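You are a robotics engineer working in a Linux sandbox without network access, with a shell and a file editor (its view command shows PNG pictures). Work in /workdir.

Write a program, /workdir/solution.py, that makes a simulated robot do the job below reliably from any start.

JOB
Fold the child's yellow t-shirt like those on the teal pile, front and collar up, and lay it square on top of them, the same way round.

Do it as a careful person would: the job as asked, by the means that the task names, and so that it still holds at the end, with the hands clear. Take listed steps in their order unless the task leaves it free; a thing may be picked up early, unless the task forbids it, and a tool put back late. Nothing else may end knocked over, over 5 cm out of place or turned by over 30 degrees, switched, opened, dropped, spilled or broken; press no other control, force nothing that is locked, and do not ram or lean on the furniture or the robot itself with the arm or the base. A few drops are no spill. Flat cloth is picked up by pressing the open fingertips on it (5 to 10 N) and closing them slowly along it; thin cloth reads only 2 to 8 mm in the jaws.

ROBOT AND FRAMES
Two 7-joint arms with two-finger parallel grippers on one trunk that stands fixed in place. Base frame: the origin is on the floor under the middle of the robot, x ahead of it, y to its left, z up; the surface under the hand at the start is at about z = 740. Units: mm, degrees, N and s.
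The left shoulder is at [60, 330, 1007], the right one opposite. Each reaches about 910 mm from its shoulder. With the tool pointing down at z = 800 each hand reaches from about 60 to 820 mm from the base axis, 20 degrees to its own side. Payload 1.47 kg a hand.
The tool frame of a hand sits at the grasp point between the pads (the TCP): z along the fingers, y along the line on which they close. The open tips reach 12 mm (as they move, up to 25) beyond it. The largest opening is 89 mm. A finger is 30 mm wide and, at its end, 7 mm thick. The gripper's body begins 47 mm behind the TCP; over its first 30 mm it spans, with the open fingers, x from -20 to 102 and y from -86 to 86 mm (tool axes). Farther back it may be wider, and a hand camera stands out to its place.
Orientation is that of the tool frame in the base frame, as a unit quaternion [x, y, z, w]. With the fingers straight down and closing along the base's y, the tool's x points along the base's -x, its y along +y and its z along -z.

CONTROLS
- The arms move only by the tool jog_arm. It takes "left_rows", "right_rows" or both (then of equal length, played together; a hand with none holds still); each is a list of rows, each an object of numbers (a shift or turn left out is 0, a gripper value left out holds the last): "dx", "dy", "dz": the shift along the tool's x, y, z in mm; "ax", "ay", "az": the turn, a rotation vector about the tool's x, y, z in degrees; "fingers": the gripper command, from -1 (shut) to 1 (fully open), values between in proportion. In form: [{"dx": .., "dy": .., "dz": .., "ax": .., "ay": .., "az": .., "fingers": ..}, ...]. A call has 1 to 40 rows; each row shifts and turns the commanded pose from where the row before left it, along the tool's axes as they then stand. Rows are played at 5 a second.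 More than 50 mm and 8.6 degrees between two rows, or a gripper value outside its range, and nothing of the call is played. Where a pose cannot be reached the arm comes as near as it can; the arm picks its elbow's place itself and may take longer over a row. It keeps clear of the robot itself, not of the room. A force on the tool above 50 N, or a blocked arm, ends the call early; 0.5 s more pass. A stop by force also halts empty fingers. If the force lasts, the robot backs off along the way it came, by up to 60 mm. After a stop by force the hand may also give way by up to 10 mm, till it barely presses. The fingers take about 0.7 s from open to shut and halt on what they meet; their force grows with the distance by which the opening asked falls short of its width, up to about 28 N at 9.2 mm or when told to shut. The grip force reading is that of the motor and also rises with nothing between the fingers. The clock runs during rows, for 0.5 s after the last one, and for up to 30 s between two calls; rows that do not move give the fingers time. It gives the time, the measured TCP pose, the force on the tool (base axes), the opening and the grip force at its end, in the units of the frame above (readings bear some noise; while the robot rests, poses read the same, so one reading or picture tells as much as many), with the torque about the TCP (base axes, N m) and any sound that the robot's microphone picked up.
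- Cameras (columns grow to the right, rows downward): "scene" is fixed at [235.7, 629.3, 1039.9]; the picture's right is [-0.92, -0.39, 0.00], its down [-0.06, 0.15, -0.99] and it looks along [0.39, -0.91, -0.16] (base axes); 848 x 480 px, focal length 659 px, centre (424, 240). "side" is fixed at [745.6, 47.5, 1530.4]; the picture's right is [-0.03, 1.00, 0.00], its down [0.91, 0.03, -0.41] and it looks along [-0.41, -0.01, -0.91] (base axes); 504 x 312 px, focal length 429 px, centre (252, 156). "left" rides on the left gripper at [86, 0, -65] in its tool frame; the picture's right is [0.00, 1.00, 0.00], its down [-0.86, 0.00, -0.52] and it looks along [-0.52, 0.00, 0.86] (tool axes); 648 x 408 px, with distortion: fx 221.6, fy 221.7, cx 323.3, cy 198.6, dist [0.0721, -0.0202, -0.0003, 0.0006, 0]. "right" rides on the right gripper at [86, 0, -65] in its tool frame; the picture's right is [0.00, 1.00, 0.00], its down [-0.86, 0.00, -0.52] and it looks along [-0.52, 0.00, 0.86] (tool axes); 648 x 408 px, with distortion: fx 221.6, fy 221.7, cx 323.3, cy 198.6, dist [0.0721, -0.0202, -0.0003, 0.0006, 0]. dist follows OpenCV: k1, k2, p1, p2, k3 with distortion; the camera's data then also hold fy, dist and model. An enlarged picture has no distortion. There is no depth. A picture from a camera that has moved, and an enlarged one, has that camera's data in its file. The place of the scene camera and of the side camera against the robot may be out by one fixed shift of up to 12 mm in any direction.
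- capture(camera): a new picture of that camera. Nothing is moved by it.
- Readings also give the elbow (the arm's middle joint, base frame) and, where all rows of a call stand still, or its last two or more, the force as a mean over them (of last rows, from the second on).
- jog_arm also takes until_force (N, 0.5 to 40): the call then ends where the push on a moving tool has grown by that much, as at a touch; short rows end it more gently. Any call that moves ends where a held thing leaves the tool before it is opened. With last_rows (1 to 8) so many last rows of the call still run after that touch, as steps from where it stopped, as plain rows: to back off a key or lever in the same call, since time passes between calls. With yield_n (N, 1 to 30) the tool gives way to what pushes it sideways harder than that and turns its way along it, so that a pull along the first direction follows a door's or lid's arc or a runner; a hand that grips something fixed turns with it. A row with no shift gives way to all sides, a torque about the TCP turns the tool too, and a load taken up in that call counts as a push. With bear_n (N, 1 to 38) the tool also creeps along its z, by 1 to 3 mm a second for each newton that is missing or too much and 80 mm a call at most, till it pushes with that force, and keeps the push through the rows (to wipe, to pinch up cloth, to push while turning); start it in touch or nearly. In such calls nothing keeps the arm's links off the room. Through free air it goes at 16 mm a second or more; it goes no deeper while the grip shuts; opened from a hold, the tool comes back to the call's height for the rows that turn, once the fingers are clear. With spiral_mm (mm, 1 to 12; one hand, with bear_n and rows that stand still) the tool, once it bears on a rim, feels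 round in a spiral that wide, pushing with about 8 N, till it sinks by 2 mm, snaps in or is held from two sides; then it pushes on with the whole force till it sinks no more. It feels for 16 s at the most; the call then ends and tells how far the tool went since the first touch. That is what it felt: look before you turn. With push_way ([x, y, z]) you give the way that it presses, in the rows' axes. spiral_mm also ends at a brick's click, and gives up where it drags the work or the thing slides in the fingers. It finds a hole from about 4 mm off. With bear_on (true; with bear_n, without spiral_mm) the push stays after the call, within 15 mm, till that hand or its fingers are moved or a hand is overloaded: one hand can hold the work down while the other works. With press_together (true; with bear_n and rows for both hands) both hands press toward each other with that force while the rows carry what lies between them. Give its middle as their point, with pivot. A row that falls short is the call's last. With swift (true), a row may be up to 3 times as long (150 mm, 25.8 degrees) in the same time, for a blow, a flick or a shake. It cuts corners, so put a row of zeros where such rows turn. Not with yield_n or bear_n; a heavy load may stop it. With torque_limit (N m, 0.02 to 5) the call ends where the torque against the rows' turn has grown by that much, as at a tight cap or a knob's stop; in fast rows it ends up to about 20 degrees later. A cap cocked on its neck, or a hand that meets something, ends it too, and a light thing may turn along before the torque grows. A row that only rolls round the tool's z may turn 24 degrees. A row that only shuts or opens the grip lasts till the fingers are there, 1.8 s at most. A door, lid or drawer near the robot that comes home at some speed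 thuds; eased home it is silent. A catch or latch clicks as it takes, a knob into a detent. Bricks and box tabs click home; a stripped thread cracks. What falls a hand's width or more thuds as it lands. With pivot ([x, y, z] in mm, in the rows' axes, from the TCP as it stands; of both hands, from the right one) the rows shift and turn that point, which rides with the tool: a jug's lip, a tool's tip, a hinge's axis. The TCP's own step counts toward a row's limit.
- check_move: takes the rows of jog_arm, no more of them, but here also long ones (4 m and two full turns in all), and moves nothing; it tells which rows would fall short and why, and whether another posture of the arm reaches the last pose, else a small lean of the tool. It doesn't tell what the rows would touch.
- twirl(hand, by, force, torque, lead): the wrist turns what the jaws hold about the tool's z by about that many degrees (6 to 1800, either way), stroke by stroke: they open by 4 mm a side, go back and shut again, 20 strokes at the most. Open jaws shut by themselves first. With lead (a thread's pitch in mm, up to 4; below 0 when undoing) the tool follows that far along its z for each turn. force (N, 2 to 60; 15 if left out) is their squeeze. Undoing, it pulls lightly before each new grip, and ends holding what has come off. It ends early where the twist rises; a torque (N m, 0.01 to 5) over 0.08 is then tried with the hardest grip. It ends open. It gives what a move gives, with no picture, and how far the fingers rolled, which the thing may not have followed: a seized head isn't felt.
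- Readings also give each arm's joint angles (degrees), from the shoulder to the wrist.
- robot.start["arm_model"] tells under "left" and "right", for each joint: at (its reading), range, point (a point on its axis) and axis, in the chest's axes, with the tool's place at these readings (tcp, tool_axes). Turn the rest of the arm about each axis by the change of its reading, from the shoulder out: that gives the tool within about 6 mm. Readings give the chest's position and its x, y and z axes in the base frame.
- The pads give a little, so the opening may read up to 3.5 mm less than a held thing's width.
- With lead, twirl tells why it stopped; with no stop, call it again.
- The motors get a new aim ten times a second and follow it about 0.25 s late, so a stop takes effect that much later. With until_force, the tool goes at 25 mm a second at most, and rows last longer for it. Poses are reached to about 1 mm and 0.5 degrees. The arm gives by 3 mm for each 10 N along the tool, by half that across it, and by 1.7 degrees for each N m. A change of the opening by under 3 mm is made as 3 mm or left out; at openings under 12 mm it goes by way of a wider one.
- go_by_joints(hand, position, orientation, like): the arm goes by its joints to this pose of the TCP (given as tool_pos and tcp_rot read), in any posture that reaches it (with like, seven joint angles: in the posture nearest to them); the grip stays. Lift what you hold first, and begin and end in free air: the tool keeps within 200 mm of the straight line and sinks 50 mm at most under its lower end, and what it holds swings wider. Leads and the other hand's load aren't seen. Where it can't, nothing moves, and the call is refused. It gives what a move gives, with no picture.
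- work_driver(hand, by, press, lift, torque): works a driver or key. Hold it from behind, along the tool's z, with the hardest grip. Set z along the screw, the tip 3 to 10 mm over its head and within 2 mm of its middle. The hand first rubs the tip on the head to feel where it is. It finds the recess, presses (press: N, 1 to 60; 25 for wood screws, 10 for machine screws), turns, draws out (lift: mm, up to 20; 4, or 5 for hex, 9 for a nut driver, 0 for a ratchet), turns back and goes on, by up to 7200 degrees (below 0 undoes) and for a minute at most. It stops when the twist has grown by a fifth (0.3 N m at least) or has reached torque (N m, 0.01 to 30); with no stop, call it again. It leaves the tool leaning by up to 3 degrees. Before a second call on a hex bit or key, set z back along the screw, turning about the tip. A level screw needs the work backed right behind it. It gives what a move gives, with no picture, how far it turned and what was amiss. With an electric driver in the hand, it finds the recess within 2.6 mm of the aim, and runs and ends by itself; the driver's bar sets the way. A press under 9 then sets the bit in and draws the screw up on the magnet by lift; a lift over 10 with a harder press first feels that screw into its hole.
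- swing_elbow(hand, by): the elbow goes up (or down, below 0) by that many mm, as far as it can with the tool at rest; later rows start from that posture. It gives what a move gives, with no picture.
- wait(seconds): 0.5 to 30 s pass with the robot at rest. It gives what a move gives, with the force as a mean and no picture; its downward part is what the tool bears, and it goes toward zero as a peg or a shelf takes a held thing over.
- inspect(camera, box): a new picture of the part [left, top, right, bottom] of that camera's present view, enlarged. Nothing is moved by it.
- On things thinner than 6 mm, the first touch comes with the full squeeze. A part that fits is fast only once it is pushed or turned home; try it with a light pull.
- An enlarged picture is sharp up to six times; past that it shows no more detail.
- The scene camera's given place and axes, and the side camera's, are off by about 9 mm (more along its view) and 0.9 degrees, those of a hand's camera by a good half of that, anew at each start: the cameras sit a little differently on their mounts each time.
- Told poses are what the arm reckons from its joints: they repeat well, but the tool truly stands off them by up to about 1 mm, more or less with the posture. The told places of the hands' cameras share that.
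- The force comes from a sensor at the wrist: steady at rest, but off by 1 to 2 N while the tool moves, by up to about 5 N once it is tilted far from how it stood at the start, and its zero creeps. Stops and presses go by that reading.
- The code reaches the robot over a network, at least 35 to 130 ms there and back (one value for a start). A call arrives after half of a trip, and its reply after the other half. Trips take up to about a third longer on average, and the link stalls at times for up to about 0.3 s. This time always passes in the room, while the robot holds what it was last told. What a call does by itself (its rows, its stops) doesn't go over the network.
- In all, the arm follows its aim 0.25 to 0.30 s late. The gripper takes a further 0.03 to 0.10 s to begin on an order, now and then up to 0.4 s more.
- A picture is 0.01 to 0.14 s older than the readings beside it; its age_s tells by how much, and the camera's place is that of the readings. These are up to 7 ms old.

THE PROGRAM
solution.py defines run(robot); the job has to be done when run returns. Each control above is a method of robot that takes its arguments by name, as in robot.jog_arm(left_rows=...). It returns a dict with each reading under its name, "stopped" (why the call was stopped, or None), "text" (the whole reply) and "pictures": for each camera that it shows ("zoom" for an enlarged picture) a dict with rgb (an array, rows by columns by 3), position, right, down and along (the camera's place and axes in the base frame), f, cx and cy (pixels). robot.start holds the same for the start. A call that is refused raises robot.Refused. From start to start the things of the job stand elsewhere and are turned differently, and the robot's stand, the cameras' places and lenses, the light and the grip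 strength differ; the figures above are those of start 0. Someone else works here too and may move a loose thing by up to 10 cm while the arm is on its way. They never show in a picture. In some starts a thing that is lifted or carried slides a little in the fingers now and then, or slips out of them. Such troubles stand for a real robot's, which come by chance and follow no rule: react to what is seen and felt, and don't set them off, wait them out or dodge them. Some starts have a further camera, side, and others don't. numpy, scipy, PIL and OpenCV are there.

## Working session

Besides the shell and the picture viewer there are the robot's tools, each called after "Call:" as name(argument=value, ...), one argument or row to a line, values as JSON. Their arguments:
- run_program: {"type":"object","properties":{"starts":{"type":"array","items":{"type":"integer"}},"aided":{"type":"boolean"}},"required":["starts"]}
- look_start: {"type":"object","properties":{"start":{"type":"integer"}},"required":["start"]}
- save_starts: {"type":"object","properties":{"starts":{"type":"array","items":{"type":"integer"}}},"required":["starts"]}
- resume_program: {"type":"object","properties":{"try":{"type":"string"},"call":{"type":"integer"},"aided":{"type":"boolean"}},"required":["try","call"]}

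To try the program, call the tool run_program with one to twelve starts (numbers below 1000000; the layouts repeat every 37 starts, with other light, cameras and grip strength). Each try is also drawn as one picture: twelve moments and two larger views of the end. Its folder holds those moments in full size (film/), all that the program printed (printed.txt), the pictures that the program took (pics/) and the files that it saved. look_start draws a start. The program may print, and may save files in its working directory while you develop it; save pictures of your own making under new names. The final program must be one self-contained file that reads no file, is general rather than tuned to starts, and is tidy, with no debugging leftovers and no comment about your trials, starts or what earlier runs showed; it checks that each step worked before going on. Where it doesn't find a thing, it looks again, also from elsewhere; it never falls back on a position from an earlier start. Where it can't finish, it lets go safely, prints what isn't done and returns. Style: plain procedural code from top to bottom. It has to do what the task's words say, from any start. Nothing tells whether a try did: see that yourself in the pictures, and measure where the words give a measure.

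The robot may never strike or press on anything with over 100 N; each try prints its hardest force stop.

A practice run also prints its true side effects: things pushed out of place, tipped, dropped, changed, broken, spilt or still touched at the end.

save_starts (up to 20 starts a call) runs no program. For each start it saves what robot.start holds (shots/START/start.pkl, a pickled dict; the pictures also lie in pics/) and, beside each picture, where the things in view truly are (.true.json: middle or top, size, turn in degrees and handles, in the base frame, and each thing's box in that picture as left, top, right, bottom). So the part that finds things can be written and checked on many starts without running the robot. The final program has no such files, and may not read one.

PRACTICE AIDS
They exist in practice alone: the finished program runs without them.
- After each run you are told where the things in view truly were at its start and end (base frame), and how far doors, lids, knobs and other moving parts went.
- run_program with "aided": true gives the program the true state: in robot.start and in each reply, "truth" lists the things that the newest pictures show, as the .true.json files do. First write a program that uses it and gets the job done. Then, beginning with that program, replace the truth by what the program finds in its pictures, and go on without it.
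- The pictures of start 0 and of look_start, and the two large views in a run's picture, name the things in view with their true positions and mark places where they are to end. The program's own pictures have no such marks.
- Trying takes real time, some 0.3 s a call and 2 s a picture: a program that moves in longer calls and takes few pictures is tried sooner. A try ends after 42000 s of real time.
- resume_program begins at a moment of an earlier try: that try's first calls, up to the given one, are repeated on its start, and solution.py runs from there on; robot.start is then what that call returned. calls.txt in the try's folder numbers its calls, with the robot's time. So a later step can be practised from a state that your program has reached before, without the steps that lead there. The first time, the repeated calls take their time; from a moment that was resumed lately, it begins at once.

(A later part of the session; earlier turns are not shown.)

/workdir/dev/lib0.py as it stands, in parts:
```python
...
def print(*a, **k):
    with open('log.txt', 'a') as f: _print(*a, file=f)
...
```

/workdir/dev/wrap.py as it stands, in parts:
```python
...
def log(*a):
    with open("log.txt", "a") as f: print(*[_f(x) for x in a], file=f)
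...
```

```bash
cd /workdir && cut -c1-200 runs/014_start1/log.txt; ls runs/014_start1 runs/014_start1/pics | head -100
```

```text
start 1 {PATH: [[20, 90], [-60, 125]], PATH2: [[70, 115], [25, 70], [5, 35], [0, 12]], HEM_INSET: -3, LAG: 5, RETURN: True}
#1 t=1.7 go_by_joints ['reset_posture', 'prepare'] L [375.2, 150.6, 1154.3] w88.9 F[0.0, 0.1, 0.0] 
#2 t=3.4 go_by_joints ['reset_posture', 'prepare'] R [375.0, -150.0, 1154.4] w88.9 F[-0.4, 0.1, 0.0] 
#3 t=4.7 jog_arm ['withdraw', 'look'] L [374.6, 150.0, 1154.0] w88.9 F[0.0, 0.0, 0.2] R [375.0, -150.0, 1154.4] w88.9 F[-0.5, -0.2, -0.1] 
joints left [43.1, -20.1, -10.3, 105.8, -3.3, 94.1, -146.6] 29.7
joints right [43.0, -19.9, -10.1, 105.5, -3.3, 94.4, -146.9] 29.7
#4 capture left ['shoot', 'look'] gap 88.9
#5 capture right ['shoot', 'look'] gap 88.9
   TRUE [474.0, 4.0, 772.0] [[395.0, 0.000, 741.0], [467.0, 9.0, 741.0], [523.0, -94.0, 741.0], [419.0, 81.0, 741.0]] [558.0, -18.0, 745.0] 0.200 851.0
#6 capture right ['shoot', 'prepare'] gap 88.9
   TRUE [474.0, 4.0, 772.0] [[395.0, 0.000, 741.0], [467.0, 9.0, 741.0], [523.0, -94.0, 741.0], [419.0, 81.0, 741.0]] [558.0, -18.0, 745.0] 0.200 851.0
#7 t=7.6 jog_arm ['gauge', 'prepare'] L [327.8, 208.0, 874.3] w88.9 F[-0.1, 0.0, -0.1] 
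#8 capture left ['shoot', 'gauge'] gap 88.9
#9 t=9.0 jog_arm ['gauge', 'prepare'] L [327.6, 207.7, 782.7] w88.9 F[0.2, -0.2, -0.4] 
#10 capture left ['shoot', 'measure_mount'] gap 88.9
#11 t=10.5 jog_arm ['gauge', 'prepare'] L [328.1, 207.7, 778.4] w29.6 F[0.0, -0.1, 0.0] 
#12 t=12.5 jog_arm ['gauge', 'prepare'] L [328.2, 207.6, 765.1] w29.6 F[-0.2, 0.1, 1.2] stopped in row 7 (left hand): the force on the tool changed by as much as was asked; the commanded pose now lies
gauge left True True [[-2.4 -3.8 0.771], [-0.004 0.000 0.004]] 741.2
#13 t=15.4 jog_arm ['withdraw', 'gauge'] L [343.5, 150.2, 1155.1] w88.9 F[0.0, 0.0, -0.1] 
joints left [44.5, -25.1, -8.5, 109.7, -3.7, 95.1, -143.7] 32.5
#14 t=17.7 jog_arm ['gauge', 'prepare'] R [328.1, -212.2, 873.8] w88.9 F[-0.1, -0.1, 0.4] 
#15 capture right ['shoot', 'gauge'] gap 88.9
   TRUE [474.0, 4.0, 772.0] [[395.0, 0.000, 741.0], [467.0, 9.0, 741.0], [523.0, -94.0, 741.0], [419.0, 81.0, 741.0]] [558.0, -18.0, 745.0] 0.200 851.0
#16 t=19.2 jog_arm ['gauge', 'prepare'] R [328.4, -212.3, 782.4] w88.9 F[-0.1, -0.2, 0.3] 
#17 capture right ['shoot', 'measure_mount'] gap 88.9
   TRUE [474.0, 4.0, 772.0] [[395.0, 0.000, 741.0], [467.0, 9.0, 741.0], [523.0, -94.0, 741.0], [419.0, 81.0, 741.0]] [558.0, -18.0, 745.0] 0.200 851.0
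#18 t=20.7 jog_arm ['gauge', 'prepare'] R [329.0, -212.2, 778.1] w29.6 F[0.0, 0.1, 0.1] 
#19 t=22.6 jog_arm ['gauge', 'prepare'] R [329.2, -211.9, 765.0] w29.6 F[0.2, -0.4, 0.5] stopped in row 7 (right hand): the force on the tool changed by as much as was asked; the commanded pose now li
gauge right True True [[2.7 2.6 -1.7], [-0.003 0.000 0.004]] 740.9
#20 t=25.5 jog_arm ['withdraw', 'gauge'] R [341.3, -149.7, 1155.3] w88.9 F[0.0, -0.2, 0.2] 
joints right [44.3, -25.6, -8.1, 110.2, -3.6, 94.9, -143.1] 32.5
#21 t=26.8 jog_arm ['withdraw', 'look'] L [343.5, 150.4, 1154.9] w88.9 F[-0.2, 0.2, 0.1] R [342.7, -150.3, 1155.1] w88.9 F[0.0, -0.2, 0.2] 
joints left [44.5, -25.1, -8.6, 109.7, -3.7, 95.1, -143.7] 32.5
joints right [44.4, -25.0, -8.4, 109.6, -3.6, 95.4, -143.8] 32.5
#22 capture left ['shoot', 'look'] gap 88.9
#23 capture right ['shoot', 'look'] gap 88.9
   TRUE [474.0, 4.0, 772.0] [[395.0, 0.000, 741.0], [467.0, 9.0, 741.0], [523.0, -94.0, 741.0], [419.0, 81.0, 741.0]] [558.0, -18.0, 745.0] 0.200 851.0
view None
#24 t=32.7 jog_arm ['pinch', 'hang_by'] L [411.2, 88.0, 837.1] w29.6 F[-0.3, -0.1, -0.2] R [528.8, -106.2, 835.4] w30.0 F[-0.1, 0.1, 0.5] 
#25 capture left ['shoot', 'pinch'] gap 29.6
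snap left 12.5 7.0
#26 capture right ['shoot', 'pinch'] gap 30.0
   TRUE [474.0, 4.0, 772.0] [[395.0, 0.000, 741.0], [467.0, 9.0, 741.0], [523.0, -94.0, 741.0], [419.0, 81.0, 741.0]] [558.0, -18.0, 745.0] 0.200 851.0
snap right 0.500 7.0
#27 t=34.3 jog_arm ['pinch', 'hang_by'] L [408.7, 92.6, 781.5] w29.6 F[-0.2, 0.1, -0.1] R [525.9, -99.8, 782.1] w30.4 F[-0.1, -0.2, 0.2] 
#28 t=44.6 jog_arm ['pinch', 'hang_by'] L [410.3, 90.7, 767.7] w2.3 F[0.6, -0.2, 6.1] R [526.3, -98.3, 767.6] w5.1 F[-0.8, 0.7, 6.7] 
#29 t=47.7 jog_arm ['hang_by', 'spread'] L [406.9, 111.5, 1202.7] w2.0 F[-0.1, 0.0, -0.4] R [407.2, -109.8, 1201.2] w2.3 F[-0.1, -0.3, 0.0] 
#30 t=54.0 jog_arm ['hang_by', 'spread'] L [407.9, 239.9, 1204.7] w2.3 F[0.0, -1.5, -0.4] R [409.0, -241.3, 1203.7] w2.3 F[-0.2, 1.3, -0.4] stopped in row 15 (left hand): the force on the tool changed
#31 t=55.6 jog_arm ['faces_robot', 'spread'] L [407.7, 243.9, 1210.4] w2.0 F[0.2, -0.4, -0.2] R [409.1, -244.9, 1209.9] w2.3 F[0.0, 0.6, 0.2] 
#32 capture left ['shoot', 'faces_robot'] gap 2.0
#33 capture right ['shoot', 'faces_robot'] gap 2.3
   TRUE [414.0, -6.0, 1088.0] [[407.0, 125.0, 892.0], [407.0, -172.0, 903.0], [411.0, -234.0, 1179.0], [423.0, 234.0, 1174.0]] [418.0, 0.000, 1089.0] 0.180 1202.0
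hanging print [0.037, 0.045]
#34 t=61.2 jog_arm ['spread', 'run'] L [249.5, 233.4, 772.0] w2.0 F[0.4, -0.4, 0.8] R [247.6, -233.7, 772.1] w2.3 F[0.4, 0.5, 1.2] 
#35 t=63.5 jog_arm ['let_go', 'spread'] L [249.3, 250.0, 812.3] w33.9 F[-0.1, -0.1, -0.2] R [247.7, -250.0, 811.8] w33.5 F[0.1, -0.4, 0.2] 
#36 t=67.6 jog_arm ['withdraw', 'look'] L [344.4, 147.5, 1154.8] w88.9 F[0.3, 0.1, 0.3] R [343.1, -149.7, 1155.2] w88.9 F[0.1, 0.1, 0.1] 
joints left [43.2, -24.6, -7.4, 109.4, -3.3, 95.0, -143.7] 32.5
joints right [41.4, -25.0, -6.1, 109.9, -2.9, 94.9, -144.6] 32.5
#37 capture left ['shoot', 'look'] gap 88.9
#38 capture right ['shoot', 'look'] gap 88.9
   TRUE [338.0, -5.0, 747.0] [[533.0, 136.0, 750.0], [522.0, -175.0, 742.0], [258.0, -228.0, 747.0], [273.0, 232.0, 741.0]] [343.0, -2.0, 746.0] 0.680 769.0
view {middle: [531.0 -20.1], axis: [-1.000 0.012], width: 306.8, length: 294.1, misfit: 2.0}
#39 t=76.3 jog_arm ['pinch', 'unfold_collar'] L [520.9, 112.7, 830.5] w25.7 F[0.7, 0.1, 0.2] R [518.1, -154.6, 829.9] w26.1 F[0.2, -0.5, 0.4] 
#40 capture left ['shoot', 'pinch'] gap 25.7
snap left 8.5 10.0
snap left 20.5 20
#41 capture right ['shoot', 'pinch'] gap 26.1
   TRUE [338.0, -5.0, 747.0] [[533.0, 136.0, 750.0], [522.0, -175.0, 742.0], [258.0, -228.0, 747.0], [273.0, 232.0, 741.0]] [343.0, -2.0, 746.0] 0.680 769.0
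snap right 4.5 10.0
snap right 17.5 20
#42 t=77.9 jog_arm ['pinch', 'unfold_collar'] L [520.8, 114.7, 774.8] w25.7 F[0.1, 0.1, 0.1] R [513.8, -150.6, 774.9] w26.1 F[0.0, -0.5, 0.4] 
#43 t=81.6 jog_arm ['pinch', 'unfold_collar'] L [511.5, 113.6, 767.1] w4.3 F[1.6, 0.1, 6.0] R [503.0, -150.3, 766.9] w2.7 F[1.7, -0.1, 5.8] 
#44 t=85.5 jog_arm ['unfold_collar', 'run'] L [211.7, 118.0, 1072.2] w2.3 F[0.1, -0.1, -0.5] R [204.3, -144.2, 1072.6] w2.7 F[0.2, 0.1, -0.4] 
#45 t=90.0 jog_arm ['unfold_collar', 'run'] L [656.4, 131.8, 774.2] w2.3 F[-0.2, -0.3, 0.3] R [656.4, -132.8, 773.0] w2.7 F[-0.1, -0.3, 0.3] 
#46 t=92.5 jog_arm ['let_go', 'unfold_collar'] L [671.9, 131.5, 814.0] w33.9 F[-0.3, -0.1, 0.4] R [672.1, -132.9, 812.5] w33.9 F[-0.2, -0.3, 0.2] 
#47 t=97.9 jog_arm ['withdraw', 'look'] L [343.3, 149.0, 1154.7] w88.9 F[0.1, 0.1, 0.0] R [341.3, -149.6, 1154.0] w88.5 F[-0.1, 0.0, 0.2] 
joints left [40.0, -24.9, -5.3, 109.9, -2.2, 94.8, -145.1] 32.5
joints right [35.1, -25.1, -1.7, 110.3, -0.800, 94.7, -146.4] 32.5
#48 capture left ['shoot', 'look'] gap 88.9
#49 capture right ['shoot', 'look'] gap 88.5
   TRUE [449.0, -3.0, 743.0] [[667.0, 158.0, 751.0], [671.0, -159.0, 746.0], [341.0, -242.0, 745.0], [342.0, 231.0, 751.0]] [258.0, -7.0, 742.0] 0.960 763.0
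view {middle: [669.8 -8.9], axis: [-1.000 0.004], width: 306.8, length: 425.6, misfit: 3.6}
neck [248.3 -6.1] 0.896 [-1.000 0.007] [-1.000 0.004]
#50 t=102.3 jog_arm ['pinch', 'fold_side'] L [646.2, -138.3, 832.8] w25.7 F[-0.2, 0.2, 0.5] R [342.8, -235.0, 832.9] w25.7 F[0.3, 0.1, 0.4] 
#51 capture right ['shoot', 'pinch'] gap 25.7
   TRUE [449.0, -3.0, 743.0] [[667.0, 158.0, 751.0], [671.0, -159.0, 746.0], [341.0, -242.0, 745.0], [342.0, 231.0, 751.0]] [258.0, -7.0, 742.0] 0.960 763.0
snap right 13.5 16.0
#52 capture left ['shoot', 'pinch'] gap 25.7
snap left 16.5 16.0
#53 t=103.9 jog_arm ['pinch', 'fold_side'] L [641.5, -145.7, 777.8] w25.7 F[0.2, 0.0, 0.4] R [342.5, -232.5, 778.0] w25.7 F[0.1, -0.1, 0.0] 
#54 t=107.6 jog_arm ['pinch', 'fold_side'] L [647.6, -134.9, 770.1] w3.9 F[-0.6, -1.7, 6.6] R [346.2, -218.7, 768.9] w1.6 F[-1.3, -2.5, 12.8] 
#55 t=110.8 jog_arm ['fold_side', 'fold_sides'] L [652.2, -61.0, 776.9] w3.5 F[-0.2, 0.3, 0.8] R [346.6, -12.0, 841.7] w1.6 F[0.1, -0.5, 0.1] 
#56 t=113.2 jog_arm ['let_go', 'fold_side'] L [651.9, -45.0, 816.2] w33.5 F[-0.2, 0.0, -0.1] 
#57 t=115.8 jog_arm ['fold_side', 'fold_sides'] L [536.5, 229.3, 916.8] w33.5 F[-0.1, 0.0, 0.5] R [347.9, 22.6, 784.5] w1.6 F[0.2, -0.1, 0.2] 
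#58 t=118.1 jog_arm ['let_go', 'fold_side'] R [348.9, 63.5, 828.8] w33.9 F[-0.1, -0.3, -0.2] 
#59 t=121.8 jog_arm ['withdraw', 'look'] L [342.7, 149.8, 1154.6] w88.5 F[-0.2, 0.1, 0.2] R [343.7, -149.6, 1155.7] w88.9 F[-0.2, -0.1, -0.1] 
joints left [32.9, -24.8, -0.200, 109.9, -0.200, 94.9, -147.3] 32.5
joints right [28.7, -24.5, 3.0, 109.4, 0.700, 95.2, -148.7] 32.5
#60 capture left ['shoot', 'look'] gap 88.5
#61 capture right ['shoot', 'look'] gap 88.9
   TRUE [451.0, 23.0, 745.0] [[668.0, 160.0, 750.0], [665.0, -76.0, 762.0], [354.0, 12.0, 749.0], [342.0, 230.0, 751.0]] [260.0, -9.0, 742.0] 0.750 780.0
first fold 0.002 91.7 1.2 89.4
#62 t=126.1 jog_arm ['pinch', 'fold_side'] L [345.7, 216.4, 833.5] w25.7 F[-0.2, 0.2, 0.2] R [644.4, 137.1, 833.6] w26.5 F[0.2, 0.2, 0.7] 
#63 capture left ['shoot', 'pinch'] gap 25.7
snap left 22.5 16.0
#64 capture right ['shoot', 'pinch'] gap 26.5
   TRUE [451.0, 23.0, 745.0] [[668.0, 160.0, 750.0], [665.0, -76.0, 762.0], [354.0, 12.0, 749.0], [342.0, 230.0, 751.0]] [260.0, -9.0, 742.0] 0.750 780.0
snap right 22.5 16.0
#65 t=128.6 jog_arm ['pinch', 'fold_side'] L [346.3, 222.9, 778.0] w25.7 F[0.0, 0.0, 0.4] R [643.0, 144.7, 777.7] w26.5 F[0.2, 0.0, 0.0] 
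#66 t=132.3 jog_arm ['pinch', 'fold_side'] L [348.6, 209.7, 769.5] w3.1 F[-0.2, 1.5, 5.7] R [647.6, 134.4, 770.0] w4.3 F[-1.5, 0.9, 7.5] 
#67 t=135.8 jog_arm ['fold_side', 'fold_sides'] L [346.6, -12.6, 846.8] w3.1 F[-0.1, 0.0, 0.1] R [654.0, 19.6, 776.1] w3.9 F[-0.5, -0.3, 1.8] 
#68 t=138.1 jog_arm ['let_go', 'fold_side'] R [653.6, 3.9, 814.7] w33.9 F[-0.1, -0.1, 0.2] 
#69 t=140.6 jog_arm ['fold_side', 'fold_sides'] L [348.2, -49.6, 784.5] w3.1 F[-0.2, 0.1, 0.1] R [537.1, -230.4, 915.1] w34.3 F[0.0, 0.2, 0.2] 
#70 t=143.0 jog_arm ['let_go', 'fold_side'] L [347.0, -90.3, 827.7] w34.3 F[0.2, 0.1, -0.1] 
#71 t=146.1 jog_arm ['withdraw', 'look'] L [343.2, 150.5, 1155.3] w88.9 F[-0.1, -0.1, 0.3] R [342.7, -148.1, 1155.5] w88.9 F[0.1, -0.1, 0.4] 
joints left [24.0, -25.2, 5.7, 110.0, 2.8, 94.8, -150.6] 32.5
joints right [20.5, -24.9, 8.9, 109.5, 3.4, 95.2, -150.9] 32.5
#72 capture left ['shoot', 'look'] gap 88.9
#73 capture right ['shoot', 'look'] gap 88.9
   TRUE [452.0, -19.0, 748.0] [[670.0, 10.0, 758.0], [676.0, -43.0, 764.0], [353.0, -5.0, 747.0], [346.0, -77.0, 766.0]] [260.0, -23.0, 742.0] 0.490 786.0
strip {middle: [467.7 -20.1], axis: [0.999 0.040], length: 433.6, width: 169.0}
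#74 t=154.9 jog_arm ['pinch', 'fold_in_half'] L [274.6, 43.5, 840.7] w35.9 F[-0.1, 0.0, 0.0] R [278.5, -96.6, 840.1] w36.3 F[-0.1, -0.2, 0.8] 
#75 capture left ['shoot', 'pinch'] gap 35.9
snap left 14.5 18.0
#76 capture right ['shoot', 'pinch'] gap 36.3
   TRUE [452.0, -19.0, 748.0] [[670.0, 10.0, 758.0], [676.0, -43.0, 764.0], [353.0, -5.0, 747.0], [346.0, -77.0, 766.0]] [260.0, -23.0, 742.0] 0.490 786.0
snap right 15.5 18.0
#77 t=156.3 jog_arm ['pinch', 'fold_in_half'] L [278.8, 41.7, 786.4] w35.9 F[0.2, 0.0, -0.2] R [279.6, -96.3, 785.7] w36.3 F[-0.3, -0.2, 0.9] 
#78 t=160.4 jog_arm ['pinch', 'fold_in_half'] L [296.4, 38.0, 770.2] w3.1 F[-2.2, 0.0, 7.8] R [300.1, -92.4, 770.7] w6.2 F[-2.3, -0.2, 8.8] 
#79 t=165.5 jog_arm ['fold_in_half', 'run'] L [680.7, 52.9, 787.4] w3.1 F[-0.1, -0.6, 0.7] R [686.8, -77.4, 786.2] w3.9 F[-0.3, 0.3, 1.8] 
#80 t=168.2 jog_arm ['let_go', 'fold_in_half'] L [739.4, 56.7, 830.2] w34.3 F[-0.2, 0.2, 0.0] R [744.2, -76.1, 828.9] w33.9 F[0.0, -0.2, 0.7] 
#81 t=174.0 jog_arm ['withdraw', 'look'] L [342.0, 148.8, 1155.0] w88.5 F[0.0, 0.2, -0.4] R [343.7, -151.3, 1154.1] w88.9 F[0.0, -0.4, 0.3] 
joints left [13.2, -26.1, 13.6, 110.1, 6.1, 95.1, -154.1] 32.5
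joints right [12.0, -26.1, 14.2, 110.1, 6.1, 95.1, -155.1] 32.5
#82 capture left ['shoot', 'look'] gap 88.5
#83 capture right ['shoot', 'look'] gap 88.9
   TRUE [594.0, -13.0, 755.0] [[667.0, 3.0, 749.0], [677.0, -38.0, 748.0], [609.0, 12.0, 768.0], [614.0, -27.0, 745.0]] [702.0, -12.0, 742.0] 0.250 781.0
packet {middle: [611.4 -16.4], axis: [1.000 0.012], length: 228.0, width: 179.0}
#84 t=177.5 jog_arm ['view_from_above', 'lay_on_pile'] R [551.4, -75.7, 1098.2] w88.9 F[-0.7, -0.5, 0.3] 
#85 capture right ['shoot', 'view_from_above'] gap 88.9
   TRUE [594.0, -13.0, 755.0] [[667.0, 3.0, 749.0], [677.0, -38.0, 748.0], [609.0, 12.0, 768.0], [614.0, -27.0, 745.0]] [702.0, -12.0, 742.0] 0.250 781.0
#86 capture scene ['dev_pictures', 'lay_on_pile'] gap None
#87 capture left ['dev_pictures', 'lay_on_pile'] gap 88.5
#88 capture right ['dev_pictures', 'lay_on_pile'] gap 88.9
   TRUE [594.0, -13.0, 755.0] [[667.0, 3.0, 749.0], [677.0, -38.0, 748.0], [609.0, 12.0, 768.0], [614.0, -27.0, 745.0]] [702.0, -12.0, 742.0] 0.250 781.0
#89 t=180.8 jog_arm ['view_of_pile', 'measure_pile'] R [406.5, -500.0, 1093.0] w88.9 F[-0.1, 0.0, 1.0] 
#90 capture right ['shoot', 'view_of_pile'] gap 88.9
   TRUE [594.0, -13.0, 755.0] [[667.0, 3.0, 749.0], [677.0, -38.0, 748.0], [609.0, 12.0, 768.0], [614.0, -27.0, 745.0]] [702.0, -12.0, 742.0] 0.250 781.0
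   TRUE folded teal [410.0, -438.0, 779.0] -88.0
   TRUE folded teal [420.0, -434.0, 758.0] -91.0
   TRUE linen board [415.0, -434.0, 744.0] -90.0
pile {middle: [405.5 -436.0], axis: [1.000 0.019], length: 212.0, width: 173.0} [-0.462, 9.5]
#91 t=185.2 jog_arm ['go', 'push_board'] R [580.2, -435.2, 875.1] w45.6 F[-0.1, 0.0, 0.3] 
#92 t=190.3 jog_arm ['go', 'push_board'] R [580.4, -435.6, 767.0] w45.6 F[-0.1, 0.1, 0.4] 
#93 t=192.2 jog_arm ['go', 'push_board'] R [484.3, -436.1, 767.7] w45.6 F[2.9, -0.2, -0.6] 
#94 t=194.1 jog_arm ['go', 'push_board'] R [505.1, -436.5, 964.8] w45.6 F[0.1, -0.1, 0.1] 
#95 t=197.9 jog_arm ['go', 'push_board'] R [333.7, -591.0, 875.1] w45.6 F[0.1, -0.7, 0.8] 
#96 t=203.1 jog_arm ['go', 'push_board'] R [334.4, -590.8, 766.6] w45.6 F[0.1, -0.4, 0.2] 
#97 t=208.8 jog_arm ['go', 'push_board'] R [333.3, -148.9, 768.8] w45.6 F[0.0, -4.4, 0.9] 
#98 t=210.7 jog_arm ['go', 'push_board'] R [334.7, -169.1, 965.2] w45.6 F[-0.4, -0.5, 0.3] 
#99 t=216.0 jog_arm ['view_of_pile', 'measure_pile'] R [334.4, -75.9, 1093.8] w88.5 F[0.1, -0.6, 1.0] 
#100 capture right ['shoot', 'view_of_pile'] gap 88.5
   TRUE [594.0, -13.0, 755.0] [[667.0, 3.0, 749.0], [677.0, -38.0, 748.0], [609.0, 12.0, 768.0], [614.0, -27.0, 745.0]] [702.0, -12.0, 742.0] 0.250 781.0
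   TRUE folded teal [329.0, -24.0, 779.0] -89.0
   TRUE folded teal [339.0, -20.0, 758.0] -91.0
   TRUE linen board [334.0, -19.0, 744.0] -90.0
pile {middle: [324.5 -20.6], axis: [1.000 0.011], length: 211.0, width: 173.0} [-0.282, 9.0]
#101 t=218.9 jog_arm ['withdraw', 'lay_on_pile'] L [343.1, 150.5, 1155.7] w88.5 F[-0.1, 0.0, 0.2] R [343.2, -150.7, 1154.6] w88.5 F[-0.3, -0.3, 0.4] 
joints left [13.1, -25.6, 13.6, 109.5, 5.7, 95.6, -153.9] 32.5
joints right [67.6, -28.1, -24.4, 109.4, -10.8, 96.5, -135.3] 32.5
#102 t=227.2 jog_arm ['pinch', 'lay_on_pile'] L [516.2, 49.7, 853.2] w32.0 F[0.2, -0.1, 0.1] R [517.9, -84.0, 853.3] w32.0 F[0.0, -0.2, 0.7] 
#103 capture left ['shoot', 'pinch'] gap 32.0
snap left 22.5 19.0
#104 capture right ['shoot', 'pinch'] gap 32.0
   TRUE [594.0, -13.0, 755.0] [[667.0, 3.0, 749.0], [677.0, -38.0, 748.0], [609.0, 12.0, 768.0], [614.0, -27.0, 745.0]] [702.0, -12.0, 742.0] 0.250 781.0
snap right 12.5 19.0
#105 t=228.8 jog_arm ['pinch', 'lay_on_pile'] L [511.7, 47.9, 797.4] w32.0 F[-0.1, 0.2, 0.2] R [523.6, -83.6, 796.7] w32.0 F[-0.2, -0.4, 0.7] 
#106 t=233.5 jog_arm ['pinch', 'lay_on_pile'] L [528.0, 43.0, 774.9] w8.6 F[-1.7, -0.4, 7.1] R [539.6, -77.7, 774.7] w8.6 F[-2.5, 0.3, 7.3] 
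#107 t=237.6 jog_arm ['lay_on_pile', 'run'] L [372.5, 42.6, 939.3] w7.0 F[0.2, 0.0, -0.4] R [375.5, -81.1, 939.5] w8.2 F[0.0, 0.0, 0.2] 
#108 capture scene ['dev_pictures', 'lay_on_pile'] gap None
#109 capture left ['dev_pictures', 'lay_on_pile'] gap 7.0
#110 capture right ['dev_pictures', 'lay_on_pile'] gap 8.2
   TRUE [416.0, -16.0, 841.0] [[460.0, 2.0, 782.0], [479.0, -48.0, 776.0], [429.0, 8.0, 838.0], [421.0, -35.0, 810.0]] [482.0, -22.0, 760.0] 0.160 936.0
   TRUE folded teal [329.0, -24.0, 779.0] -89.0
   TRUE folded teal [339.0, -20.0, 758.0] -91.0
   TRUE linen board [334.0, -19.0, 744.0] -90.0
#111 t=241.3 jog_arm ['lay_on_pile', 'run'] L [241.8, 39.0, 830.7] w7.0 F[0.0, 0.0, 1.0] R [243.6, -81.6, 829.7] w8.2 F[0.3, -0.4, 1.5] 
#112 t=243.7 jog_arm ['let_go', 'lay_on_pile'] L [225.8, 39.4, 873.5] w35.5 F[0.1, 0.3, 0.1] R [227.9, -82.3, 873.3] w35.5 F[-0.3, -0.2, 0.5] 
#113 t=245.0 jog_arm ['lay_on_pile', 'run'] L [225.6, 79.4, 988.0] w35.5 F[0.0, 0.2, 0.2] R [227.6, -121.6, 987.7] w35.5 F[-0.3, -0.4, 0.6] 
#114 t=249.5 jog_arm ['withdraw', 'lay_on_pile'] L [343.3, 149.6, 1155.8] w88.9 F[-0.1, 0.4, 0.3] R [342.7, -150.1, 1155.5] w88.9 F[-0.2, -0.4, 0.2] 
joints left [28.4, -24.9, 3.0, 109.8, 1.2, 94.8, -149.1] 32.5
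joints right [82.6, -32.3, -32.8, 109.1, -17.0, 98.4, -128.9] 32.5
#115 t=251.2 go_by_joints ['reset_posture', 'withdraw'] R [342.9, -149.8, 1155.5] w88.9 F[-0.2, -0.3, 0.4] 
#116 t=254.3 jog_arm ['view_of_pile', 'lay_on_pile'] R [324.3, -79.1, 1093.4] w88.9 F[-0.1, -0.4, 0.8] 
#117 capture right ['shoot', 'view_of_pile'] gap 88.9
   TRUE [324.0, -18.0, 803.0] [[398.0, 1.000, 802.0], [423.0, -46.0, 802.0], [336.0, 6.0, 815.0], [349.0, -36.0, 794.0]] [428.0, -22.0, 799.0] 0.260 828.0
   TRUE folded teal [329.0, -24.0, 779.0] -89.0
   TRUE folded teal [339.0, -20.0, 758.0] -91.0
   TRUE linen board [334.0, -19.0, 744.0] -90.0
#118 capture scene ['dev_pictures', 'lay_on_pile'] gap None
#119 capture left ['dev_pictures', 'lay_on_pile'] gap 88.9
#120 capture right ['dev_pictures', 'lay_on_pile'] gap 88.9
   TRUE [324.0, -18.0, 803.0] [[398.0, 1.000, 802.0], [423.0, -46.0, 802.0], [336.0, 6.0, 815.0], [349.0, -36.0, 794.0]] [428.0, -22.0, 799.0] 0.260 828.0
   TRUE folded teal [329.0, -24.0, 779.0] -89.0
   TRUE folded teal [339.0, -20.0, 758.0] -91.0
   TRUE linen board [334.0, -19.0, 744.0] -90.0
#121 t=258.0 jog_arm ['go', 'lay_on_pile'] L [306.3, 478.8, 1157.1] w88.9 F[-0.1, 0.4, 0.2] 
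#122 t=262.1 jog_arm ['go', 'push_board'] R [149.5, -21.7, 874.5] w45.6 F[0.1, -0.1, 0.1] 
#123 t=267.2 jog_arm ['go', 'push_board'] R [149.5, -20.8, 767.8] w45.6 F[0.0, -0.4, 0.3] 
#124 t=269.1 jog_arm ['go', 'push_board'] R [253.5, -20.6, 767.8] w45.6 F[-6.1, -0.6, 2.4] 
#125 t=271.0 jog_arm ['go', 'push_board'] R [235.5, -20.8, 965.8] w45.6 F[-0.2, -0.5, 0.2] 
#126 t=274.8 jog_arm ['go', 'push_board'] R [404.7, 133.6, 874.0] w45.6 F[0.0, -0.2, 0.0] 
#127 t=279.9 jog_arm ['go', 'push_board'] R [404.9, 133.8, 765.8] w45.6 F[-0.4, -0.4, 0.3] 
#128 t=285.6 jog_arm ['go', 'push_board'] R [404.9, -304.6, 765.7] w45.6 F[0.0, 5.0, 2.0] 
#129 t=287.5 jog_arm ['go', 'push_board'] R [404.1, -286.6, 963.8] w45.6 F[-0.3, -0.1, -0.1] 
#130 t=290.2 jog_arm ['view_of_pile', 'lay_on_pile'] R [406.5, -494.2, 1093.4] w88.9 F[-0.3, -0.1, 0.5] 
#131 capture right ['shoot', 'view_of_pile'] gap 88.9
   TRUE [393.0, -433.0, 803.0] [[467.0, -414.0, 802.0], [492.0, -461.0, 802.0], [405.0, -409.0, 815.0], [418.0, -452.0, 794.0]] [497.0, -437.0, 798.0] 0.250 828.0
   TRUE folded teal [398.0, -439.0, 779.0] -89.0
   TRUE folded teal [408.0, -435.0, 758.0] -91.0
   TRUE linen board [403.0, -435.0, 744.0] -90.0
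#132 t=294.3 jog_arm ['withdraw', 'run'] L [344.0, 150.7, 1155.5] w88.9 F[0.0, 0.3, 0.3] R [344.5, -150.4, 1156.2] w88.9 F[-0.1, -0.4, 0.5] 
joints left [71.0, -28.9, -26.3, 109.3, -12.5, 96.8, -133.9] 32.5
joints right [28.1, -24.7, 3.0, 109.5, 1.2, 95.0, -148.9] 32.5
wall 1862.9
runs/014_start1:
calls.txt
film
film.png
log.txt
pics
printed.txt
solution.py

runs/014_start1/pics:
000_left.json
000_left.png
000_right.json
000_right.png
000_scene.json
000_scene.png
000_side.json
000_side.png
004_left.json
004_left.png
005_right.json
005_right.png
006_right.json
006_right.png
009_left.json
009_left.png
011_left.json
011_left.png
018_right.json
018_right.png
020_right.json
020_right.png
026_left.json
026_left.png
027_right.json
027_right.png
030_left.json
030_left.png
031_right.json
031_right.png
039_left.json
039_left.png
040_right.json
040_right.png
046_left.json
046_left.png
047_right.json
047_right.png
050_left.json
050_left.png
051_right.json
051_right.png
061_left.json
061_left.png
062_right.json
062_right.png
064_right.json
064_right.png
065_left.json
065_left.png
076_left.json
076_left.png
077_right.json
077_right.png
080_left.json
080_left.png
081_right.json
081_right.png
091_left.json
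091_left.png
092_right.json
092_right.png
095_left.json
095_left.png
096_right.json
096_right.png
103_left.json
103_left.png
104_right.json
104_right.png
107_right.json
107_right.png
108_scene.json
108_scene.png
109_left.json
109_left.png
110_right.json
110_right.png
112_right.json
112_right.png
125_right.json
125_right.png
128_left.json
128_left.png
129_right.json
129_right.png
134_scene.json
134_scene.png
135_left.json
135_left.png
```

View /workdir/runs/014_start1/film.png

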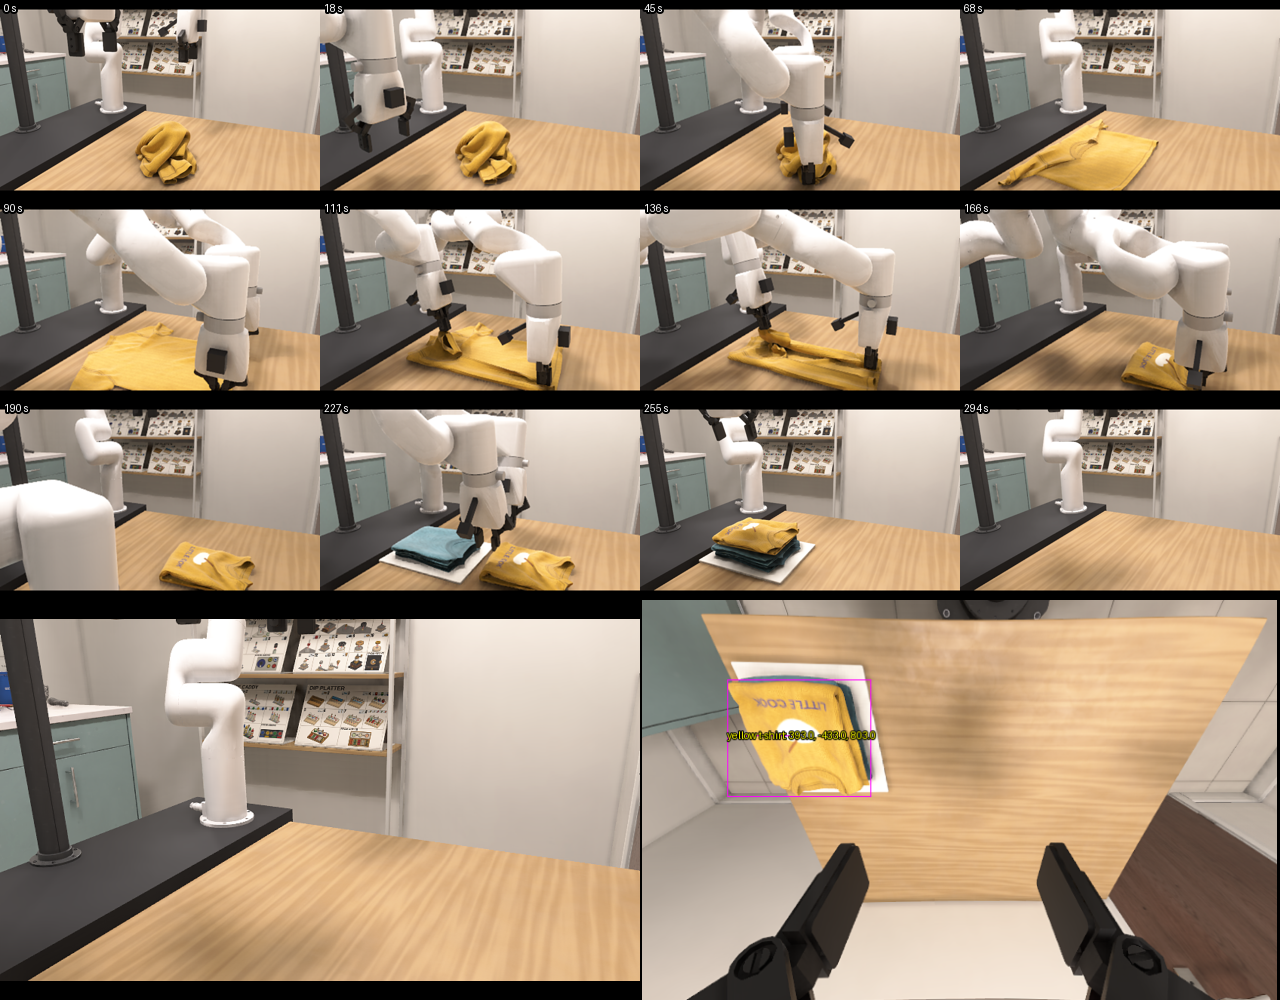

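```bash
cd /workdir && ls runs/014_start1/film; cat shots/1/pics/000_right.true.json 2>/dev/null | head -c 2500; ls shots/1 shots/1/pics
```

```text
00_0s.png
01_18s.png
02_45s.png
03_68s.png
04_90s.png
05_111s.png
06_136s.png
07_166s.png
08_190s.png
09_227s.png
10_255s.png
11_294s.png
{"time_s": 0.0, "things": [{"name": "yellow t-shirt", "centre": [474.0, 4.0, 772.0], "corners": [[373.0, 56.0, 744.0], [522.0, -113.0, 748.0], [572.0, -40.0, 742.0], [403.0, 104.0, 744.0]], "top_z": 851.0, "own_corners": [[395.0, 0.0, 741.0], [467.0, 9.0, 741.0], [523.0, -94.0, 741.0], [419.0, 81.0, 741.0]], "lies_open": 0.2, "neck": [558.0, -18.0, 745.0], "box": [364, 91, 506, 207]}, {"name": "folded teal t-shirt", "centre": [410.0, -438.0, 779.0], "size": [189.0, 229.0, 21.0], "yaw": -88.0, "tilt": 0, "foot_top_z": [769.0, 790.0], "box": [57, 23, 235, 185]}, {"name": "folded teal t-shirt", "centre": [420.0, -434.0, 758.0], "size": [189.0, 229.0, 21.0], "yaw": -91.0, "tilt": 0, "foot_top_z": [746.0, 770.0], "box": [195, 38, 241, 183]}, {"name": "linen board", "centre": [415.0, -434.0, 744.0], "size": [230.0, 270.0, 8.0], "yaw": -90.0, "tilt": 0, "foot_top_z": [740.0, 748.0], "box": [51, 8, 261, 191]}]}shots/1:
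pics
start.pkl

shots/1/pics:
000_left.json
000_left.png
000_left.true.json
000_right.json
000_right.png
000_right.true.json
000_scene.json
000_scene.png
000_scene.true.json
000_side.json
000_side.png
000_side.true.json
```

```bash
cd /workdir && grep -H "SETBACK" runs/0*/log.txt | cut -c1-140; python - <<'E'
import glob,re,numpy as np
for f in sorted(glob.glob('/workdir/runs/0*/log.txt')):
    t=open(f).read()
    i=t.find("['pinch'")
    j=t.find("#",t.find("TRUE",i))
    c=[eval(x) for x in re.findall(r"TRUE (\[[^\]]*\])",t[:j])]
    if len(c)>1 and np.abs(np.array(c)-c[0]).max()>8: print(f,c[0],c[-1])
E
head -c 1500 runs/014_start3/printed.txt; tail -5 runs/014_start3/calls.txt | cut -c1-200
```

```text
runs/009_start0/log.txt:SETBACK the fingers closed on nothing
runs/009_start0/log.txt:SETBACK the edge is out of reach
runs/009_start0/log.txt:SETBACK the edge is out of reach
runs/009_start1/log.txt:SETBACK the fingers closed on nothing
runs/009_start1/log.txt:SETBACK the fingers closed on nothing
runs/009_start10/log.txt:SETBACK the edge is not where it was seen
runs/009_start10/log.txt:SETBACK the edge is not where it was seen
runs/009_start10/log.txt:SETBACK the edge is not where it was seen
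runs/009_start10/log.txt:SETBACK the edge is not where it was seen
runs/009_start10/log.txt:SETBACK the edge is not where it was seen
runs/009_start10/log.txt:SETBACK the edge is not where it was seen
runs/009_start16/log.txt:SETBACK the fingers closed on nothing
runs/009_start16/log.txt:SETBACK the cloth slipped from the fingers
runs/009_start16/log.txt:SETBACK the way is blocked
runs/009_start2/log.txt:SETBACK the cloth slipped from the fingers
runs/009_start2/log.txt:SETBACK the edge is out of reach
runs/009_start2/log.txt:SETBACK the edge is out of reach
runs/009_start2/log.txt:SETBACK the edge is out of reach
runs/009_start2/log.txt:SETBACK the edge is out of reach
runs/009_start2/log.txt:SETBACK the edge is out of reach
runs/009_start20/log.txt:SETBACK the edge is not where it was seen
runs/009_start20/log.txt:SETBACK the edge is not where it was seen
runs/009_start20/log.txt:SETBACK the edge is not where it was seen
runs/009_start20/log.txt:SETBACK the edge is not where it was seen
runs/009_start25/log.txt:SETBACK the fingers closed on nothing
runs/009_start25/log.txt:SETBACK the edge is out of reach
runs/009_start25/log.txt:SETBACK the edge is out of reach
runs/009_start33/log.txt:SETBACK the fingers closed on nothing
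runs/009_start33/log.txt:SETBACK the edge is not where it was seen
runs/009_start33/log.txt:SETBACK the edge is not where it was seen
runs/009_start33/log.txt:SETBACK the edge is not where it was seen
runs/009_start33/log.txt:SETBACK the edge is not where it was seen
runs/009_start33/log.txt:SETBACK the edge is not where it was seen
runs/009_start4/log.txt:SETBACK the edge is not where it was seen
runs/009_start4/log.txt:SETBACK the edge is not where it was seen
runs/009_start4/log.txt:SETBACK the edge is not where it was seen
runs/009_start4/log.txt:SETBACK the edge is not where it was seen
runs/009_start4/log.txt:SETBACK the edge is not where it was seen
runs/009_start6/log.txt:SETBACK the way is blocked
runs/009_start6/log.txt:SETBACK something is in the way of the fingers
runs/009_start6/log.txt:SETBACK the edge is not where it was seen
runs/009_start8/log.txt:SETBACK the way is blocked
runs/009_start8/log.txt:SETBACK the fingers closed on nothing
runs/009_start9/log.txt:SETBACK the cloth slipped from the fingers
runs/009_start9/log.txt:SETBACK the edge is out of reach
runs/009_start9/log.txt:SETBACK the edge is out of reach
runs/010_start0/log.txt:SETBACK the edge is out of reach
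runs/010_start0/log.txt:SETBACK the edge is not where it was seen
runs/010_start1/log.txt:SETBACK the edge is out of reach
runs/010_start10/log.txt:SETBACK the edge is out of reach
runs/010_start10/log.txt:SETBACK the edge is out of reach
runs/010_start10/log.txt:SETBACK the way is blocked
runs/010_start2/log.txt:SETBACK the edge is out of reach
runs/010_start2/log.txt:SETBACK the edge is out of reach
runs/010_start2/log.txt:SETBACK the edge is out of reach
runs/010_start2/log.txt:SETBACK the edge is out of reach
runs/010_start25/log.txt:SETBACK the way is blocked
runs/010_start25/log.txt:SETBACK the way is blocked
runs/010_start6/log.txt:SETBACK the edge is out of reach
runs/010_start6/log.txt:SETBACK the edge is out of reach
runs/010_start6/log.txt:SETBACK the edge is out of reach
runs/010_start6/log.txt:SETBACK the edge is out of reach
runs/010_start8/log.txt:SETBACK the edge is out of reach
runs/010_start8/log.txt:SETBACK the edge is not where it was seen
runs/010_start9/log.txt:SETBACK the edge is out of reach
runs/011_start10/log.txt:SETBACK the fingers closed on nothing
runs/011_start10/log.txt:SETBACK the way is blocked
runs/011_start20/log.txt:SETBACK the edge is out of reach
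runs/011_start20/log.txt:SETBACK the way is blocked
runs/011_start9/log.txt:SETBACK the edge is out of reach
runs/012_start0/log.txt:SETBACK the way is blocked
runs/012_start1/log.txt:SETBACK the way is blocked
runs/012_start13/log.txt:SETBACK the edge is not where it was seen
runs/012_start2/log.txt:SETBACK the edge is not where it was seen
runs/012_start20/log.txt:SETBACK the way is blocked
runs/012_start21/log.txt:SETBACK the edge is not where it was seen
runs/012_start23/log.txt:SETBACK the way is blocked
runs/012_start25/log.txt:SETBACK the way is blocked
runs/012_start3/log.txt:SETBACK the way is blocked
runs/012_start7/log.txt:SETBACK the way is blocked
runs/012_start9/log.txt:SETBACK the way is blocked
runs/013_start9/log.txt:SETBACK the way is blocked
runs/014_start21/log.txt:SETBACK the fingers closed on nothing
runs/014_start3/log.txt:SETBACK the cloth slipped from the fingers
117 256.0 s capture
118 256.1 s capture
119 256.2 s capture
120 256.3 s capture
121 259.0 s jog_arm
```

```bash
cd /workdir && cat dev/dry.py dev/t5.py dev/t4.py; cat runs/014_start1/pics/061_left.json; echo; sed -n 50,64p runs/014_start3/log.txt | cut -c1-220; nproc; free -g | head -2
```

```text
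# kinematic dry run with a fake robot, to catch exceptions and wrist-range trouble
import sys,numpy as np
g={}; exec(open('/workdir/solution.py').read(),g)
S=g['S']
from scipy.spatial.transform import Rotation as R
for near in (196,298):
    S.update(near=near,line=0.,table=dict(left=740.,right=740.),pose={h:None for h in g['HANDS']})
    for h in g['HANDS']: S['pose'][h]=dict(g['lookout'](h),at=np.array([near+200,g['SIDE'][h]*245.]),yaw=g['SIDE'][h]*180.)
    for a in [((near+235,0),215,45,380),((near+235,80),205,0,330),((near+235,-60),205,0,7),((near+550,0),240,90,335),((near+540,0),240,90,400),((near+340,-270),65,90,320)]:
        w=g['abreast'](np.array(a[0],float),*a[1:]); print(near,a,{h:(w[h]['lean'].round(),round(w[h]['yaw'])) for h in w})
import sys;sys.path.insert(0,'/workdir/dev')
from tl import *
import looks
ims=[];labs=[]
for s,hand in ((4,'right'),(10,'left'),(10,'right'),(33,'right'),(8,'right'),(0,'left'),(0,'right'),(20,'left')):
    L=looks.shots(f'/workdir/runs/009_start{s}')
    c=cam([f for l,f in L if f"{hand} ['shoot', 'measure_mount']" in l][0])
    im=cv2.resize(c['rgb'][190:330,160:490],None,fx=2.4,fy=2.4,interpolation=cv2.INTER_CUBIC)
    for p in project_from_tool(c,[[15, side * (c["gap"] / 2 + 4.2), 9.9] for side in (-1, 1)]): cv2.circle(im,tuple(((p+0.5-[160,190])*2.4).astype(int).tolist()),2,(255,0,0),-1)
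    ims.append(im);labs.append(f'{s} {hand}')
util.sheet(ims,'/workdir/view/a.png',2,300,labs)
import sys;sys.path.insert(0,'/workdir/dev')
from tl import *
import looks
np.set_printoptions(precision=2,suppress=True,linewidth=200)
for s in (4,10,20,0,33,8,25):
    fresh()
    L=looks.shots(f'/workdir/runs/009_start{s}')
    for hand in HANDS:
        f=[f for l,f in L if f"{hand} ['shoot', 'measure_mount']" in l][0]
        c=cam(f); S['mount'][hand]=(np.zeros(3),np.zeros(3))
        shoot=lambda h:c
        import tl; tl.shoot=shoot
        print(s,hand,measure_mount(hand),S['mount'][hand])
    survey([cam(f) for l,f in L if "'look'" in l][:2])
    l,f=[(l,f) for l,f in L if "'pinch'" in l][0]
    c=cam(f,30); tip=c['tcp']+c['tool'].apply([0,0,TIP]); ax=unit(c['tool'].apply([0,1,0])[:2])
    col,seen=sample(c,patch(tip[:2],ax,np.arange(-50.,51,5),np.arange(-10.,11)),3)
    if s in(4,10): print(yellowness(col).mean(1),S['colours'],seen.mean(1))
{"position": [255.6, 148.2, 1219.4], "right": [-0.0002, 1.0, -0.0011], "down": [0.8554, 0.0007, 0.5181], "along": [0.5181, -0.0008, -0.8554], "f": 221.6, "cx": 323.3, "cy": 198.6, "fy": 221.7, "dist": [0.0721, -0.0202, -0.0003, 0.0006, 0], "model": "radial", "age_s": 0.043}
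#32 capture left ['shoot', 'faces_robot'] gap 1.6
#33 capture right ['shoot', 'faces_robot'] gap 2.4
   TRUE [412.0, -13.0, 1090.0] [[409.0, 109.0, 889.0], [413.0, -185.0, 912.0], [403.0, -238.0, 1179.0], [413.0, 228.0, 1170.0]] [413.0, -2.0, 1096.0] 0.150 1200.0
hanging print [0.055, 0.036]
#34 t=60.9 jog_arm ['spread', 'run'] L [246.9, 244.7, 773.2] w0.0 F[0.0, 0.2, -0.1] R [245.1, -244.4, 772.9] w2.4 F[0.2, 0.1, 0.7] stopped in row 23 (left hand): the held thing left the tool; the commanded pose is now th
SETBACK the cloth slipped from the fingers
#35 t=63.9 jog_arm ['let_go', 'run'] L [246.5, 244.4, 813.4] w34.0 F[0.0, 0.3, -0.1] R [245.0, -244.9, 813.5] w34.0 F[-0.1, 0.5, 0.0] 
#36 t=67.8 jog_arm ['withdraw', 'look'] L [343.6, 149.9, 1155.3] w88.8 F[0.2, 0.2, 0.0] R [343.1, -149.1, 1154.6] w88.8 F[0.0, 0.1, 0.0] 
joints left [42.9, -24.9, -7.5, 109.6, -3.0, 95.1, -144.2] 32.5
joints right [99.9, -39.4, -40.7, 108.2, -25.0, 102.5, -119.5] 32.5
#37 t=69.8 go_by_joints ['reset_posture', 'withdraw'] R [343.5, -150.0, 1154.5] w88.8 F[0.1, 0.0, 0.1] 
#38 capture left ['shoot', 'look'] gap 88.8
#39 capture right ['shoot', 'look'] gap 88.8
   TRUE [330.0, -29.0, 747.0] [[525.0, 116.0, 749.0], [513.0, -199.0, 742.0], [257.0, -239.0, 743.0], [265.0, 204.0, 744.0]] [330.0, -21.0, 746.0] 0.690 769.0
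view {middle: [525.1 -37.5], axis: [-1.000 0.012], width: 317.6, length: 294.4, misfit: 2.5}
2
               total        used        free      shared  buff/cache   available
Mem:               3           0           3           0           0           3
```

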